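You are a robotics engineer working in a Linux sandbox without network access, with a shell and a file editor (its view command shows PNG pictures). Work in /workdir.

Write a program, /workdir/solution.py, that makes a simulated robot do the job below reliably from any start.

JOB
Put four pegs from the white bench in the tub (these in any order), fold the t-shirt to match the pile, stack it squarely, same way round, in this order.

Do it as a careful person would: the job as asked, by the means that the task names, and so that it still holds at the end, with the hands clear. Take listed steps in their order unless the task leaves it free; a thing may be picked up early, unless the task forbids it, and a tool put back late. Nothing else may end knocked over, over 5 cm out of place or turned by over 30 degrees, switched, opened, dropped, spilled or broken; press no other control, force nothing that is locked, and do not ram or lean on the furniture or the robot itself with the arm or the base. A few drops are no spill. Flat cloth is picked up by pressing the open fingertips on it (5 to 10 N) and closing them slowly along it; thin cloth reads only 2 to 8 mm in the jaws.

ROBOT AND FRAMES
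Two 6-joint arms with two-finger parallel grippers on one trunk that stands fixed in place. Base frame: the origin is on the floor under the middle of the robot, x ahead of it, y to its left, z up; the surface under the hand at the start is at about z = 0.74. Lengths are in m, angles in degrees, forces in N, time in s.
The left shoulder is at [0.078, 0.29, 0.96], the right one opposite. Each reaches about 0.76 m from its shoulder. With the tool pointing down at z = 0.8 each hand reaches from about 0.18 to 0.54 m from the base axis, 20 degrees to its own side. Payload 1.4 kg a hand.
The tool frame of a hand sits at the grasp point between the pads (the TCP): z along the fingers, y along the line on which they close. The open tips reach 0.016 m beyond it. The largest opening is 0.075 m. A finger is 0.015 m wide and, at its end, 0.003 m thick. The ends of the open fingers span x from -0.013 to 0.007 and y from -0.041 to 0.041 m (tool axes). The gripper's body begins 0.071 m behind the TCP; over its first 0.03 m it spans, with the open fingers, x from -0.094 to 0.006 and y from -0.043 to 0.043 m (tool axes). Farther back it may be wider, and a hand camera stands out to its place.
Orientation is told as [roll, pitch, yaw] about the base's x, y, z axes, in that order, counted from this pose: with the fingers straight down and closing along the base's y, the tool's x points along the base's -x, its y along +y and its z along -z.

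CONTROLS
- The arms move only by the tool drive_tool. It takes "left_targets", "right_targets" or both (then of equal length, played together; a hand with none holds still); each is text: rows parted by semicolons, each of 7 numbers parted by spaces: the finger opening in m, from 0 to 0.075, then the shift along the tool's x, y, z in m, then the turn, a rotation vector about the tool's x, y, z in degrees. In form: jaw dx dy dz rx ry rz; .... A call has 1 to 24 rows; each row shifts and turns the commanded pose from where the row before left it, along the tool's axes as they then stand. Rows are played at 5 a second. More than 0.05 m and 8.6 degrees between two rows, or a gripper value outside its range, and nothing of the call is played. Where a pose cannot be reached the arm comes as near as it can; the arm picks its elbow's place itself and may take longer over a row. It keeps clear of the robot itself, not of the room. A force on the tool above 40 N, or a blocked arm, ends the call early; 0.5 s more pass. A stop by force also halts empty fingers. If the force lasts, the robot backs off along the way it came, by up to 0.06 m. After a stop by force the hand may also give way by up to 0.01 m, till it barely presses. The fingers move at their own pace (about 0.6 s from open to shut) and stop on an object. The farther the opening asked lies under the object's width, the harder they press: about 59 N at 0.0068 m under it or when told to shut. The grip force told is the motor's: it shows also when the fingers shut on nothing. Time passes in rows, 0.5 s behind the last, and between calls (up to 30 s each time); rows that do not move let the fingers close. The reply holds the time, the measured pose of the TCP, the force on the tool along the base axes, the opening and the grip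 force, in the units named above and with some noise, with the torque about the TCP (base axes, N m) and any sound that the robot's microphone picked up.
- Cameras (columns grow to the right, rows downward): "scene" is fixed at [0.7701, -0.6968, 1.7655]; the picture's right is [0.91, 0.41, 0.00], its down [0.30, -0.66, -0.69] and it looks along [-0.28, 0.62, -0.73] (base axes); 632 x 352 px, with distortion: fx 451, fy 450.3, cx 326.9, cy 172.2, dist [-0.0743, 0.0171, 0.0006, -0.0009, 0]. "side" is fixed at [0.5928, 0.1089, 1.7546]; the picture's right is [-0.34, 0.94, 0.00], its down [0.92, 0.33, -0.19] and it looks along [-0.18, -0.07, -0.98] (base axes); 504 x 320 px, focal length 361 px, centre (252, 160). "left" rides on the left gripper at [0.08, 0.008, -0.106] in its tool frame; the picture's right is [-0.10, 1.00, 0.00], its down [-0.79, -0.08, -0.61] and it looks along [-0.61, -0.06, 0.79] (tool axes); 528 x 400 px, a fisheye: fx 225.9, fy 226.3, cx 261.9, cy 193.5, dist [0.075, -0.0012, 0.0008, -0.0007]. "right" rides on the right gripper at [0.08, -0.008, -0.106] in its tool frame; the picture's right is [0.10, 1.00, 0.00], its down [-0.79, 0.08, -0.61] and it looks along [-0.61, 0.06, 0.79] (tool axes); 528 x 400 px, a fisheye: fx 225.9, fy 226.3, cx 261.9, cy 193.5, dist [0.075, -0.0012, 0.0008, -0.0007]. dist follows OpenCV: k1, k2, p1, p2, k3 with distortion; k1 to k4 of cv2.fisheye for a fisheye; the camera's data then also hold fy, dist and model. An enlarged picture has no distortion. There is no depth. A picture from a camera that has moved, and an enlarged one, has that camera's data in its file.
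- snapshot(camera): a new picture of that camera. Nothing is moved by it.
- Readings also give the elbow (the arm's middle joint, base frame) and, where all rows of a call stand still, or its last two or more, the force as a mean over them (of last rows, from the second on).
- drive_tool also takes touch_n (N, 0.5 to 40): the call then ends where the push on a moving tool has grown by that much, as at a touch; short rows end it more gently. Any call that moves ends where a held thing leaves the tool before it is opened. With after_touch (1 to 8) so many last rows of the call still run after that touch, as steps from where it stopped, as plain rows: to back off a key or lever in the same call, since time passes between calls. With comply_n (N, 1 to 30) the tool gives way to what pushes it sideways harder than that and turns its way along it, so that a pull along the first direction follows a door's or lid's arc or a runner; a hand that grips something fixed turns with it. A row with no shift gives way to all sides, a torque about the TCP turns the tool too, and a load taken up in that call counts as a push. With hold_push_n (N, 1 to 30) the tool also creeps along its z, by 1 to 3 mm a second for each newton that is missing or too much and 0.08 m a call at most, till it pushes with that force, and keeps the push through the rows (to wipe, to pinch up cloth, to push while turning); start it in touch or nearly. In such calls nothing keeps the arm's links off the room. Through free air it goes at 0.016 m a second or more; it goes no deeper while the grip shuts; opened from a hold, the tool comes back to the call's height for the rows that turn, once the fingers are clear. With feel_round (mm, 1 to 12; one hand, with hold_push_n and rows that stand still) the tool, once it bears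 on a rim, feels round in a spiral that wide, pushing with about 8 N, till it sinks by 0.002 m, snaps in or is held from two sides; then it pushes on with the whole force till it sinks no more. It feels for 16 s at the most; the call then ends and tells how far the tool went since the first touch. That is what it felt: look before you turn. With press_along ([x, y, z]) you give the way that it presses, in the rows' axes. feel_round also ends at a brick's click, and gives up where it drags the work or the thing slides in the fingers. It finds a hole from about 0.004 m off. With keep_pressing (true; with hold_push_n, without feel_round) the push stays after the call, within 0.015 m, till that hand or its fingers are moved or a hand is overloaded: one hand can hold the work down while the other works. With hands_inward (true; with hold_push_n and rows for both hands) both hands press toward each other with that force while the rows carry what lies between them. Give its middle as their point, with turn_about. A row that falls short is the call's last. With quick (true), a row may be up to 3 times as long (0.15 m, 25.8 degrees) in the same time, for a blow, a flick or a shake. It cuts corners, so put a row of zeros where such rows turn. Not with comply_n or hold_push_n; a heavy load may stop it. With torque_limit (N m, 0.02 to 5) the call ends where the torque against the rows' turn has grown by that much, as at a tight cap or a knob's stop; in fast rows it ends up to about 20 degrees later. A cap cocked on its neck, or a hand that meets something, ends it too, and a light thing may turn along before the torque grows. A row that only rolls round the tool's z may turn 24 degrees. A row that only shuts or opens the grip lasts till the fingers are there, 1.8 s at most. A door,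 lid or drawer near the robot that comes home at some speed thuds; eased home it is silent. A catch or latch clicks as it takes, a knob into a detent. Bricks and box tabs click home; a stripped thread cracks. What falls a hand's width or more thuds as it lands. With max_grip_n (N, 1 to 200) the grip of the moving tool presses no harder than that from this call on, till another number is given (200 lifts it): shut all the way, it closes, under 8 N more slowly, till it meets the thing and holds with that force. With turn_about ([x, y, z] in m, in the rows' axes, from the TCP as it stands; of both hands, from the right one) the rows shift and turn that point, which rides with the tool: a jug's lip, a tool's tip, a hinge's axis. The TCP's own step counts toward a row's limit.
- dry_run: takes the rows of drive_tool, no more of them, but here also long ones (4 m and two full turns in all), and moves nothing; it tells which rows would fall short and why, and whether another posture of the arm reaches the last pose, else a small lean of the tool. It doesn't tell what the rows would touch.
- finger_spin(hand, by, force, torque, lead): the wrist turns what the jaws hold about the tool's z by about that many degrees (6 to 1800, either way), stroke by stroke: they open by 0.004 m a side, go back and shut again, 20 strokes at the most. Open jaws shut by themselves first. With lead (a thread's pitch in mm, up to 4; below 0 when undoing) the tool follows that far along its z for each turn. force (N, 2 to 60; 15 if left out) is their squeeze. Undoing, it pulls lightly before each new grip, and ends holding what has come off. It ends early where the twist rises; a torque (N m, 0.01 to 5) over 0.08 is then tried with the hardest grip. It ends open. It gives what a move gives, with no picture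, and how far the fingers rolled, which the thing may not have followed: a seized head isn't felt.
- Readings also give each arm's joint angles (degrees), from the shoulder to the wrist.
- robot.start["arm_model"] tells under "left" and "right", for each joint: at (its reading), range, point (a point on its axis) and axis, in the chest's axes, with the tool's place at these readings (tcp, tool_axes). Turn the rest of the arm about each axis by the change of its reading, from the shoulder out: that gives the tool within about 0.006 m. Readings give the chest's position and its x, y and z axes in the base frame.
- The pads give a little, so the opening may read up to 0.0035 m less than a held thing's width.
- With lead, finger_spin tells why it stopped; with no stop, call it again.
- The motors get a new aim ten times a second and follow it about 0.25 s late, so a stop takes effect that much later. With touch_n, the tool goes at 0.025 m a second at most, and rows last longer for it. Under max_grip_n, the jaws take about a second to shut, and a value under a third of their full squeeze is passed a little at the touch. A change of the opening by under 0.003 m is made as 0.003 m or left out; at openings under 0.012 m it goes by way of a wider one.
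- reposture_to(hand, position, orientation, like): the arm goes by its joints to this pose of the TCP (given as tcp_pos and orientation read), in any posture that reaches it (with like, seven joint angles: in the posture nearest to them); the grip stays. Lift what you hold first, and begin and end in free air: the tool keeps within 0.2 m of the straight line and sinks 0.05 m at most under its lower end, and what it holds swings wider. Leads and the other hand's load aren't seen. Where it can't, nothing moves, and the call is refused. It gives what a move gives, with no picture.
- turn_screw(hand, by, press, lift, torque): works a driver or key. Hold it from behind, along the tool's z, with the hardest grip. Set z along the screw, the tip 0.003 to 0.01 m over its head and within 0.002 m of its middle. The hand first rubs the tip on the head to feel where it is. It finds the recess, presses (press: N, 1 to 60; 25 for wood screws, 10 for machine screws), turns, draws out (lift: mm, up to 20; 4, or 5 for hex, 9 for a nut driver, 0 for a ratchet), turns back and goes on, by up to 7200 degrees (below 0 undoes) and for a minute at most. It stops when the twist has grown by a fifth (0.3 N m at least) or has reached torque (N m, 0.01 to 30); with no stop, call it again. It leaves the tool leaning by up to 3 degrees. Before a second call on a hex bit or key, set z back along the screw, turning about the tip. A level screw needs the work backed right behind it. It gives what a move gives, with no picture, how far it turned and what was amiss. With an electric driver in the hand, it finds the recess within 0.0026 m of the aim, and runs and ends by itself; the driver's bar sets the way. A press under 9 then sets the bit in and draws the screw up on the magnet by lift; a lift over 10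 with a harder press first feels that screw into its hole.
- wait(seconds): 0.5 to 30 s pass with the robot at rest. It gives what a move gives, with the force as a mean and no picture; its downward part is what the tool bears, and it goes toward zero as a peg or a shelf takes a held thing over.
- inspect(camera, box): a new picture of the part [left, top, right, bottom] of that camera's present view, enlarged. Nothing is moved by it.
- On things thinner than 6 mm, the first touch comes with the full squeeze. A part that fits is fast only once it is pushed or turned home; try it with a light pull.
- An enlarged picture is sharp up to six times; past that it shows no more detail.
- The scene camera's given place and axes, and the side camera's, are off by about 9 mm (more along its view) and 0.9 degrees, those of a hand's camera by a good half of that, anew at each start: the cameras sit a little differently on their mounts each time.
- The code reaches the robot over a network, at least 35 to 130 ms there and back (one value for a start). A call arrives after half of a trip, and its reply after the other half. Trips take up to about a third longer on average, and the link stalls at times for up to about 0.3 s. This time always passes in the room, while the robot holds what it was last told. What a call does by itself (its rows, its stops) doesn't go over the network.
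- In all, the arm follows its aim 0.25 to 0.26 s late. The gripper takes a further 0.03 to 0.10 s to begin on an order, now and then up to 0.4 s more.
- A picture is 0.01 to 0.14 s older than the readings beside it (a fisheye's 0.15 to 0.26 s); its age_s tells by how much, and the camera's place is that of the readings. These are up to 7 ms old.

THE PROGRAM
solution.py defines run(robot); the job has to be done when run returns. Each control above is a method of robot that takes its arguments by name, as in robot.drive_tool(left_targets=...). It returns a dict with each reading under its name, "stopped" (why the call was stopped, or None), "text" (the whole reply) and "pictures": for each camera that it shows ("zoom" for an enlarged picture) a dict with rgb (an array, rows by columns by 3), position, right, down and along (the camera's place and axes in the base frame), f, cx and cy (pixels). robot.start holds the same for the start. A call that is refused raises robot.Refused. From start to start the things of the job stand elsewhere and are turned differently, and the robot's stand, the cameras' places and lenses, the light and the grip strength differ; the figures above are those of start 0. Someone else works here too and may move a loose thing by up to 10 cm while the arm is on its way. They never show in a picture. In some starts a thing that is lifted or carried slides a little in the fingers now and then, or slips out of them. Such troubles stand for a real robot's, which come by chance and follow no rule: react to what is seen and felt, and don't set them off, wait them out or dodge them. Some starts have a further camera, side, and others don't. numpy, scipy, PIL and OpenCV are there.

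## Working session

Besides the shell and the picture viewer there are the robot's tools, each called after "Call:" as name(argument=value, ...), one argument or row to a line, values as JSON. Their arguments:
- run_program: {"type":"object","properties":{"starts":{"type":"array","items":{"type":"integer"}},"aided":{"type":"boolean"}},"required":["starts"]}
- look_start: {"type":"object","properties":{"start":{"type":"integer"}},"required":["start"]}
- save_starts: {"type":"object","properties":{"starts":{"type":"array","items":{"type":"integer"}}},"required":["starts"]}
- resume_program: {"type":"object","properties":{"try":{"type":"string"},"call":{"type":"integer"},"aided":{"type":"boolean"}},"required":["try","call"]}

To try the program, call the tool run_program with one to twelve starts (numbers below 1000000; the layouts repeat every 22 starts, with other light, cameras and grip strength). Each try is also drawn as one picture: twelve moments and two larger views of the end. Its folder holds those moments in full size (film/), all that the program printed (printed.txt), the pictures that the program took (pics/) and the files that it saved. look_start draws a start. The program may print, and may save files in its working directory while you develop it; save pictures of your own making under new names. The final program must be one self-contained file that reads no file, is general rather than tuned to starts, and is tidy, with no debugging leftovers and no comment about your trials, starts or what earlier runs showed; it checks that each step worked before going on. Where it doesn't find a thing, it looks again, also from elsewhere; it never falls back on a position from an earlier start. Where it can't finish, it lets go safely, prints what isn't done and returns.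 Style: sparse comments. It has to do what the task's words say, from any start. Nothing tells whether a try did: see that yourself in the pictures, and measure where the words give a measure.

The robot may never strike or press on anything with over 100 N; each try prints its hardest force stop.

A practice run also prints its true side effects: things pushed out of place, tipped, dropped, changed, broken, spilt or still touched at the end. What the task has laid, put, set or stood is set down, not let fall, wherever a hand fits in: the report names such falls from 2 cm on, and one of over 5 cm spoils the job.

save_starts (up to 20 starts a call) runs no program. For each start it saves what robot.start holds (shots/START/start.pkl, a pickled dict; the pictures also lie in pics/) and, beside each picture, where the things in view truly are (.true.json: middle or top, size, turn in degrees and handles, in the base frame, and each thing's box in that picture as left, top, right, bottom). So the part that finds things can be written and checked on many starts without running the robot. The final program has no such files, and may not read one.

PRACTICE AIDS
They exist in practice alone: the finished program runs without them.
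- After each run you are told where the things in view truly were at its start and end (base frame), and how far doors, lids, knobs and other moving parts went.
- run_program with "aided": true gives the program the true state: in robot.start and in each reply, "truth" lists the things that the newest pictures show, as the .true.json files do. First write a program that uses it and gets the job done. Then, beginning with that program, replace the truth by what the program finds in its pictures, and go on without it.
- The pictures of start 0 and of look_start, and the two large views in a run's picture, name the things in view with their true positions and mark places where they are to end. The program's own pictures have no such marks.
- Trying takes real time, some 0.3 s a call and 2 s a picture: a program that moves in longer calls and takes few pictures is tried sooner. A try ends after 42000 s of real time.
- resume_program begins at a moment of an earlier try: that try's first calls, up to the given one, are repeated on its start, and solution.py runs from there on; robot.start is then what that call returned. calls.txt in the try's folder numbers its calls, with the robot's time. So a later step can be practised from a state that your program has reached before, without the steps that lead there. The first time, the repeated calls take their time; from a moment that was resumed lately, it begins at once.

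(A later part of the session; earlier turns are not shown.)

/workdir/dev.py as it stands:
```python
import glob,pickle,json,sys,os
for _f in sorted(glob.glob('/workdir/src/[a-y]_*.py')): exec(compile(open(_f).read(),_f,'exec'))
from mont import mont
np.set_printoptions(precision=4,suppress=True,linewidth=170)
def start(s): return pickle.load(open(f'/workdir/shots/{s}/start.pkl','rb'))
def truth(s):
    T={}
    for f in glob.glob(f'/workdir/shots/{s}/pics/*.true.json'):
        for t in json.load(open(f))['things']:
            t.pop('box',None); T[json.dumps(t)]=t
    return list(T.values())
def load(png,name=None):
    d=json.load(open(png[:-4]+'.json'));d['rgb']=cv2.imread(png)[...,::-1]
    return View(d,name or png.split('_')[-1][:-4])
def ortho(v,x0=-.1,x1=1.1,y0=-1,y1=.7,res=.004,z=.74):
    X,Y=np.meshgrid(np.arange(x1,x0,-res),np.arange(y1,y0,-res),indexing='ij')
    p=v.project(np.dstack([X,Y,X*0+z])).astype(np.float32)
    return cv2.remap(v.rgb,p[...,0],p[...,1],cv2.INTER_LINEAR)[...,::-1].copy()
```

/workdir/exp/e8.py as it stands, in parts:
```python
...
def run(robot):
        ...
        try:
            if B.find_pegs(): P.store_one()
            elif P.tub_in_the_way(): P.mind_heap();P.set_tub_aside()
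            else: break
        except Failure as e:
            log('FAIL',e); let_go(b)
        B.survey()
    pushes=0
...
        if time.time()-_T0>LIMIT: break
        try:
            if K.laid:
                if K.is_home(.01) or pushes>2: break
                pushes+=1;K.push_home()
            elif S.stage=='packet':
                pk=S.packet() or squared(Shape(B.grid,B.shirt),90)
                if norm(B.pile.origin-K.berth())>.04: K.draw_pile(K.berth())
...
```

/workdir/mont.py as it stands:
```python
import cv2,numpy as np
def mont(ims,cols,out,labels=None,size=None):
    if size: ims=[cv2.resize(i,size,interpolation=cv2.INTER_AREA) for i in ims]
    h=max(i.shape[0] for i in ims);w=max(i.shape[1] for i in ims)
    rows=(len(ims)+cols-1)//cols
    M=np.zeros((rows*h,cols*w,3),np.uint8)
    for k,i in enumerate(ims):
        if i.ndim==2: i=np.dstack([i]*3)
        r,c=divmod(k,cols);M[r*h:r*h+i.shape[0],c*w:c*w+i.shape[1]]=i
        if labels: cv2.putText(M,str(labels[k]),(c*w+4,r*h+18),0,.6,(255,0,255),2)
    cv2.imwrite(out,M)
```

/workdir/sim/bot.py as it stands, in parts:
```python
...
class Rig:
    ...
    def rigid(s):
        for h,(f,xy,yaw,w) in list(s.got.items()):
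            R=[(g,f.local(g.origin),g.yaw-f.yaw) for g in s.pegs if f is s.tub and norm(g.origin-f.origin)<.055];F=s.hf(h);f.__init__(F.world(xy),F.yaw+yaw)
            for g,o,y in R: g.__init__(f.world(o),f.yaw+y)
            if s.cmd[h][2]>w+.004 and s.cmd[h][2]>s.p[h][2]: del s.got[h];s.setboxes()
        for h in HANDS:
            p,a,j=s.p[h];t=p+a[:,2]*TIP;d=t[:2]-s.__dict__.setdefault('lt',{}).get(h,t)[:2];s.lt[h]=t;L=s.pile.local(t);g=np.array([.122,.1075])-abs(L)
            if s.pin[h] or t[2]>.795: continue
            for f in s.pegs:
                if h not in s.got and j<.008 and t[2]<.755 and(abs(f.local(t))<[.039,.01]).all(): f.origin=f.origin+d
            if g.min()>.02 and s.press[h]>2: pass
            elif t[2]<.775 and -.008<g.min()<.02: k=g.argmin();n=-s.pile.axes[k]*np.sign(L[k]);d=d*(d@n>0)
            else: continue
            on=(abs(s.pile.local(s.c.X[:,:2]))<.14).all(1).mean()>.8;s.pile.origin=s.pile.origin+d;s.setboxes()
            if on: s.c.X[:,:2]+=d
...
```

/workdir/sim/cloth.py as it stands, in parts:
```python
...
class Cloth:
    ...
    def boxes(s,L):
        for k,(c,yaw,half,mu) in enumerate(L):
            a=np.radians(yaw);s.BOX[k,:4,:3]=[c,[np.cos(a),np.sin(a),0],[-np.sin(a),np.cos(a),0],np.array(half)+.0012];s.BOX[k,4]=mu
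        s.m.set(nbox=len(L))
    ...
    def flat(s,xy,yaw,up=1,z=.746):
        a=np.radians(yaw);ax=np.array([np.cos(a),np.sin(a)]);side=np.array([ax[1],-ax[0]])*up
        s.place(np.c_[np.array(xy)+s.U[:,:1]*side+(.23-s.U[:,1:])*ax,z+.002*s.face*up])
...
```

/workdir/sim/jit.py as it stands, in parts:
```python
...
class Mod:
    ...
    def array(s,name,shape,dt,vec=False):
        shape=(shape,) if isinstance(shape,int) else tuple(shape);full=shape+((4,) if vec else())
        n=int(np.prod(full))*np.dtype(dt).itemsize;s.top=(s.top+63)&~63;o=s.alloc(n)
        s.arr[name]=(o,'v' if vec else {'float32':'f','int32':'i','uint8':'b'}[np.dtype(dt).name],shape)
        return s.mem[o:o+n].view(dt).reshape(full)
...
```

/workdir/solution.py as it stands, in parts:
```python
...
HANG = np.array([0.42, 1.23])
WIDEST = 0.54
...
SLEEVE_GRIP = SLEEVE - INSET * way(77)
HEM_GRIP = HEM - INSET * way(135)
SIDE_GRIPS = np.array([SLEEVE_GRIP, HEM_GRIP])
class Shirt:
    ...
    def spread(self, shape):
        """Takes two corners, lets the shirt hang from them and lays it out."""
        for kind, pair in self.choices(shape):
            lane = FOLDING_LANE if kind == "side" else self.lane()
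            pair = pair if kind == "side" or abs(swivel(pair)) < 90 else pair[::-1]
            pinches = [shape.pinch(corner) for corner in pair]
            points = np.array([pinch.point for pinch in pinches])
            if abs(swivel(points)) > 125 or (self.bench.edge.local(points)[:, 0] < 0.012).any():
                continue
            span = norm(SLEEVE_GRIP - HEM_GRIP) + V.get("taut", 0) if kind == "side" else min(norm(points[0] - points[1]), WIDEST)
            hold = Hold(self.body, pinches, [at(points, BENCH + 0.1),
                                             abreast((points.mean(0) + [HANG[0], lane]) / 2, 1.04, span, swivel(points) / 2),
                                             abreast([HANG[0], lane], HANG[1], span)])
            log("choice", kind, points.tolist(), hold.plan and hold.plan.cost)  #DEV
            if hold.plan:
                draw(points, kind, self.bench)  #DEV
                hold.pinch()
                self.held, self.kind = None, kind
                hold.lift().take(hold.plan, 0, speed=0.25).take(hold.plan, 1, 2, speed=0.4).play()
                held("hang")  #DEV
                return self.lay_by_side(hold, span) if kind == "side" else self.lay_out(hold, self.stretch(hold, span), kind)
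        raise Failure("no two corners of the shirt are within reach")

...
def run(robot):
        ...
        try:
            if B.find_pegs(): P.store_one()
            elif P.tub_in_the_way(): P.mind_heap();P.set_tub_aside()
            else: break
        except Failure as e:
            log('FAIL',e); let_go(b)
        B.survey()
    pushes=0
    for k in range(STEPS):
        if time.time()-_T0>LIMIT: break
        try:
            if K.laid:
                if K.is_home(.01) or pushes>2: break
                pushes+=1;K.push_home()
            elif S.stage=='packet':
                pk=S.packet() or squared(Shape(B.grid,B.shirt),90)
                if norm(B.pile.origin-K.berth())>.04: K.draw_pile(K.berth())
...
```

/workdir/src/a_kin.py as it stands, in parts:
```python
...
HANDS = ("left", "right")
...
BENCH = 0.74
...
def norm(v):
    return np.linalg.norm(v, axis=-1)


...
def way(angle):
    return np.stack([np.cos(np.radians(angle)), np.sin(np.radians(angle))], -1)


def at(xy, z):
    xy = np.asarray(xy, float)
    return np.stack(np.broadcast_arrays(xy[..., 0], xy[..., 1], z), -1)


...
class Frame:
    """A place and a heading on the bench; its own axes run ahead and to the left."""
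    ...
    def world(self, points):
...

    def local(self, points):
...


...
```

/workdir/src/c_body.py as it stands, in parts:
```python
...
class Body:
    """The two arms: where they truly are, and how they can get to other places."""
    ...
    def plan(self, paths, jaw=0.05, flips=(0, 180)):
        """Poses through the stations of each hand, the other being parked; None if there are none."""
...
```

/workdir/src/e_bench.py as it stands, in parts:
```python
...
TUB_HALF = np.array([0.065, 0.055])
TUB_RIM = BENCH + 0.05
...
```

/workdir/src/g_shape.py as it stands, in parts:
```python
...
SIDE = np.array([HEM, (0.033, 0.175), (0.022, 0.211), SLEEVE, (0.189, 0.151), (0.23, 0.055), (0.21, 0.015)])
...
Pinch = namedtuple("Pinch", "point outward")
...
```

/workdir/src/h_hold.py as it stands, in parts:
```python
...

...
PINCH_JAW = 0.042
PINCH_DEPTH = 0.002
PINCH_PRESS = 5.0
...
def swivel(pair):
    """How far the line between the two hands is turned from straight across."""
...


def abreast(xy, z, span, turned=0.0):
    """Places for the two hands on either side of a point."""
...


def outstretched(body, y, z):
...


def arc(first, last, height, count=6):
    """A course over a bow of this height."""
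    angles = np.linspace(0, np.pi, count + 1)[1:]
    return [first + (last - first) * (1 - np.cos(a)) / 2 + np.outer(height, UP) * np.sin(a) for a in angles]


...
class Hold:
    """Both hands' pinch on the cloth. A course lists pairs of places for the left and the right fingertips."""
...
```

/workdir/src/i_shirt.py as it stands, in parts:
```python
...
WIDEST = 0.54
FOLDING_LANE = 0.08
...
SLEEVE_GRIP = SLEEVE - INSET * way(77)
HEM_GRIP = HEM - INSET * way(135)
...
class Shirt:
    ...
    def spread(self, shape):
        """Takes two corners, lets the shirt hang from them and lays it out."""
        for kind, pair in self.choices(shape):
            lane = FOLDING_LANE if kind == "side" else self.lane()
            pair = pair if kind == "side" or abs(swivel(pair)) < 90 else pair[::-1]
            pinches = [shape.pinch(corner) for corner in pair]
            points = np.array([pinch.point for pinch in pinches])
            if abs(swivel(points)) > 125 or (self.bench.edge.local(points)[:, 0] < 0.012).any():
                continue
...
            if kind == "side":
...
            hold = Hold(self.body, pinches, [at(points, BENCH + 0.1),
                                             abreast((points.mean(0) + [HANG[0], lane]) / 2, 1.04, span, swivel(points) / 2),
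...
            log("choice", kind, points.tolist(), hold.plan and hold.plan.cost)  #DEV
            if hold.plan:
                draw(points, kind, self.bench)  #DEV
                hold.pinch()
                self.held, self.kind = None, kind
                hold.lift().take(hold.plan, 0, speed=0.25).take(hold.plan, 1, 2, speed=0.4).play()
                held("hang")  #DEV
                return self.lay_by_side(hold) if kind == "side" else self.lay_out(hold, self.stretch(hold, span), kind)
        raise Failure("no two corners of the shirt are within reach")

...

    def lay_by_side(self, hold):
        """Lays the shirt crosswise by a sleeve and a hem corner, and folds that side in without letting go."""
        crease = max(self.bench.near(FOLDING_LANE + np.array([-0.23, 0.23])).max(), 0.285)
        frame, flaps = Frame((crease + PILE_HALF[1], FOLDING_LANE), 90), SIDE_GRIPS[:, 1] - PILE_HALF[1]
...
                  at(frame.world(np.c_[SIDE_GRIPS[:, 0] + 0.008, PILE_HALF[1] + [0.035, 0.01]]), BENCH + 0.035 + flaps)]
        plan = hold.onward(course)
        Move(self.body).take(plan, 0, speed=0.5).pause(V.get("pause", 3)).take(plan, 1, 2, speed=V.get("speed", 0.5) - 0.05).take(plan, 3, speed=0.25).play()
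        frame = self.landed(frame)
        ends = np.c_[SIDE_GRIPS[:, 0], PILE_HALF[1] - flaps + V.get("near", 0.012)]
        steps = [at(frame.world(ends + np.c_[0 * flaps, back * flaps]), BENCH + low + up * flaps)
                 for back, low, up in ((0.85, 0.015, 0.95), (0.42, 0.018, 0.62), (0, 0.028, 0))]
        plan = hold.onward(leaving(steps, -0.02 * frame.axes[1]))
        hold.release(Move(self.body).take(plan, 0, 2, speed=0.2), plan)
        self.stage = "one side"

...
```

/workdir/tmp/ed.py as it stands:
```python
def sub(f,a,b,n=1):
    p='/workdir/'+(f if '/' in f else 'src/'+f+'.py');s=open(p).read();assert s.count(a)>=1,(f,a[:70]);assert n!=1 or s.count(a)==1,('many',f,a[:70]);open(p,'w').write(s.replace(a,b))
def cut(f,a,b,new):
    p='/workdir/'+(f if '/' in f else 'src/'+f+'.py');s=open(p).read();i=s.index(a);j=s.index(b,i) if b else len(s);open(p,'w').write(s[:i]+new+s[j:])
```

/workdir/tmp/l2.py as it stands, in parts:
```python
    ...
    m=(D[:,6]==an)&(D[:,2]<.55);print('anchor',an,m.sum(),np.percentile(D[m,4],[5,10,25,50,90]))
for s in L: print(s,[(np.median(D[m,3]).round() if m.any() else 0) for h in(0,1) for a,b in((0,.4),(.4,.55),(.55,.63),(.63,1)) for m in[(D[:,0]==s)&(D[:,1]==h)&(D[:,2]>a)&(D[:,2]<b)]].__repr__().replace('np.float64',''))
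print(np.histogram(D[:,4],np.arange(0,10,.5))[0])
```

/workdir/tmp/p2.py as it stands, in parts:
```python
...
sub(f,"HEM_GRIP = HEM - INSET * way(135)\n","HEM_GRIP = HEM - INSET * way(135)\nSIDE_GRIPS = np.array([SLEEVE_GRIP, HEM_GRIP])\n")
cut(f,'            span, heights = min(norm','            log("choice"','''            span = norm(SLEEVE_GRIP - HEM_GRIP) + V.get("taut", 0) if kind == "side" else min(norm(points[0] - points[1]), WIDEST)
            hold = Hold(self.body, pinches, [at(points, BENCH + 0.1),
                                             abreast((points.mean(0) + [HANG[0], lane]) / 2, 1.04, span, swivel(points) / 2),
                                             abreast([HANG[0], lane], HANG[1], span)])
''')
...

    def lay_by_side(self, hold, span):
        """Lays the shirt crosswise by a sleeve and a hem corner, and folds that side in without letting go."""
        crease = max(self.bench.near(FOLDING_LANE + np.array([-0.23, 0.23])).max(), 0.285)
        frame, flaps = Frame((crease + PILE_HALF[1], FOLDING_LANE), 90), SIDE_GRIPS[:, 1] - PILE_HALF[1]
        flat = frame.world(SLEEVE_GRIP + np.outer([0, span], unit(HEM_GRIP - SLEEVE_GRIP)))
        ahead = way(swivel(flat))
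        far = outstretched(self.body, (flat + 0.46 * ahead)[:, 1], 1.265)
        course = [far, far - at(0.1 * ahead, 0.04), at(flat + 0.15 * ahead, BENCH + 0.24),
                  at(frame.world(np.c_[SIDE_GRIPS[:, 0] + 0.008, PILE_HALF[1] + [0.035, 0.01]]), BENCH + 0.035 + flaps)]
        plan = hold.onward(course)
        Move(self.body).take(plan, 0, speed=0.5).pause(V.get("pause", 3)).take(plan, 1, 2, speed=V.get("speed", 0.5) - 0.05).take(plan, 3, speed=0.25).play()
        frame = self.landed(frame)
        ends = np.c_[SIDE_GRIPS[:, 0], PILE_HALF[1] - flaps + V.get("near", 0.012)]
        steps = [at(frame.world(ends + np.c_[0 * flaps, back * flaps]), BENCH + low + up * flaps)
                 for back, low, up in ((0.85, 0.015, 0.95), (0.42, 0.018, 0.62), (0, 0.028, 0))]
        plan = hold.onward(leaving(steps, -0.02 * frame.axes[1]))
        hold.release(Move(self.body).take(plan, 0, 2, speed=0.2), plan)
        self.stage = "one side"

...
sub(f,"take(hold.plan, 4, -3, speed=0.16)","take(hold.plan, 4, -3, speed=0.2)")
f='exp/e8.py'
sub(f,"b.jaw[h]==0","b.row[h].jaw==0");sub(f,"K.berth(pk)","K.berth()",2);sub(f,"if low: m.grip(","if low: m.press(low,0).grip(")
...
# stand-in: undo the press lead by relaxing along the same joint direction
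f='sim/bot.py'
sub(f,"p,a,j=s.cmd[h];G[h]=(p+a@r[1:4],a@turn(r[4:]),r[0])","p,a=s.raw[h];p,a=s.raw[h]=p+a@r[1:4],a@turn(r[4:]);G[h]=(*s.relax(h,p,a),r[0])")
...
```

View /workdir/v/a.png

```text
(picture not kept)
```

```bash
cd /workdir/tmp && cat > p3.py <<'EOF'
from ed import *
f='i_shirt'
sub(f,'''            span = norm(SLEEVE_GRIP - HEM_GRIP) + V.get("taut", 0) if kind == "side" else min(norm(points[0] - points[1]), WIDEST)
''','''            span, drop = min(norm(points[0] - points[1]), WIDEST), 0
            if kind == "side":
                span, drop = Frame(HEM_GRIP, V.get("tilt", SIDE_TILT)).local(SLEEVE_GRIP)
''')
sub(f,"abreast([HANG[0], lane], HANG[1], span)])","abreast([HANG[0], lane], HANG[1] + np.array([0.5, -0.5]) * drop, span)])")
sub(f,"self.lay_by_side(hold, span)","self.lay_by_side(hold)")
sub(f,"def lay_by_side(self, hold, span)","def lay_by_side(self, hold)")
sub(f,"FOLDING_LANE = 0.08\n","FOLDING_LANE = 0.08\n# Hung by its side at this angle, the shirt lets neither its collar nor its far hem corner flop over.\nSIDE_TILT = 9.0\n")
cut(f,"        flat = frame.world(SLEEVE_GRIP + np.outer","                  at(frame.world(np.c_[SIDE",'''        flat, ahead = frame.world(SIDE_GRIPS), way(V.get("tilt", SIDE_TILT))
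        drop = (flat - flat[0]) @ ahead
        far = outstretched(self.body, flat[:, 1] + (0.46 - drop) * ahead[1], 1.275 - drop)
        course = [far, far - at(0.1 * ahead, 0.04), at(flat + np.outer(0.16 - drop, ahead), BENCH + 0.24 - drop),
''')
f='h_hold'
cut(f,'def outstretched','def arc(','''def outstretched(body, y, z):
    """The farthest places ahead at which the two hands can hold cloth."""
    bases, (offset, height) = np.array([body.arm[h].base for h in HANDS]), body.arm["left"].shoulder
    radius = offset + np.sqrt(ARM_LENGTH ** 2 - (z - height) ** 2)
    return at(np.c_[bases[:, 0] + np.sqrt(radius ** 2 - (y - bases[:, 1]) ** 2), y], z)


''')
sub(f,"PINCH_JAW = 0.042\n","ARM_LENGTH = 0.732\nPINCH_JAW = 0.042\n")
sub('sim/bot.py',"t[2]>.785: continue","t[2]>.795: continue")
sub('exp/e8.py',"for k in range(STEPS):","for k in range(V.get('steps',STEPS)):")
EOF
python3 p3.py; cd ..; cat > tmp/k7.py <<'EOF'
exec(open('/workdir/dev.py').read())
V={}
def log(*a): pass
class R: start=start(11)
b=Body(R);b.room.boxes['tub']=Frame((.48,.38),0),TUB_HALF,BENCH,TUB_RIM
for yaw in(0,8,16):
  for lane in(-.06,-.02,.02,.08):
    o=[]
    for end in(.27,.3,.33):
        F=Frame(Frame((end,lane),yaw).world([.209,0]),yaw);pts=F.world(SIDE_GRIPS)
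        h=Hold(b,[Pinch(p,yaw+a) for p,a in zip(pts,(77,135))],[at(pts,.84),abreast((pts.mean(0)+[.42,.08])/2,1.04,.325,swivel(pts)/2),abreast([.42,.08],1.23,.325)]);o.append(h.plan and round(h.plan.cost,1))
    print(yaw,lane,o)
EOF
python3 - < tmp/k7.py | sed 's/np.float64//g'
```

```text
0 -0.06 [None, None, None]
0 -0.02 [(2.0), None, None]
0 0.02 [(2.5), (2.6), (3.0)]
0 0.08 [(3.2), None, None]
8 -0.06 [(1.4), (1.5), (1.7)]
8 -0.02 [(1.8), (1.7), (1.9)]
8 0.02 [(2.1), (2.1), (2.2)]
8 0.08 [(3.3), (2.7), None]
16 -0.06 [(2.1), (1.4), (1.4)]
16 -0.02 [(4.8), (2.0), (1.5)]
16 0.02 [(10.5), (2.7), (1.8)]
16 0.08 [None, (9.7), None]
```

```bash
cd /workdir && ls && wc -l src/*.py exp/*.py sim/*.py && cat build.sh
```

```text
__pycache__
build.sh
dev.py
exp
fake.py
faketest.py
mkwhich.py
mont.py
old
pics
runs
shots
show.py
sim
solution.py
src
start0
tmp
v
   183 src/a_kin.py
    58 src/b_cam.py
   326 src/c_body.py
   303 src/d_see.py
   172 src/e_bench.py
   171 src/f_pegs.py
    73 src/g_shape.py
    90 src/h_hold.py
   200 src/i_shirt.py
    95 src/j_stack.py
    23 exp/cal.py
    23 exp/cal2.py
    43 exp/devlib.py
    26 exp/e1.py
    50 exp/e2.py
    26 exp/e3.py
   143 exp/e4.py
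    50 exp/e5.py
    19 exp/e6.py
    16 exp/e7.py
    46 exp/e8.py
    55 exp/e9.py
    30 exp/pnp.py
     4 exp/which.py
   179 sim/bot.py
   216 sim/cloth.py
    15 sim/go.py
   149 sim/jit.py
    16 sim/lab.py
    41 sim/pol.py
    15 sim/t1.py
    24 sim/t2.py
    20 sim/t3.py
    16 sim/t4.py
    29 sim/t5.py
    25 sim/t6.py
    20 sim/t7.py
    11 sim/u1.py
    30 sim/world.py
  3031 total
#!/bin/bash
# usage: build.sh main.py
cd /workdir; : > solution.py
for f in src/[a-y]_*.py "$@"; do cat $f >> solution.py; printf '\n\n' >> solution.py; done
python3 -m py_compile solution.py; date
```

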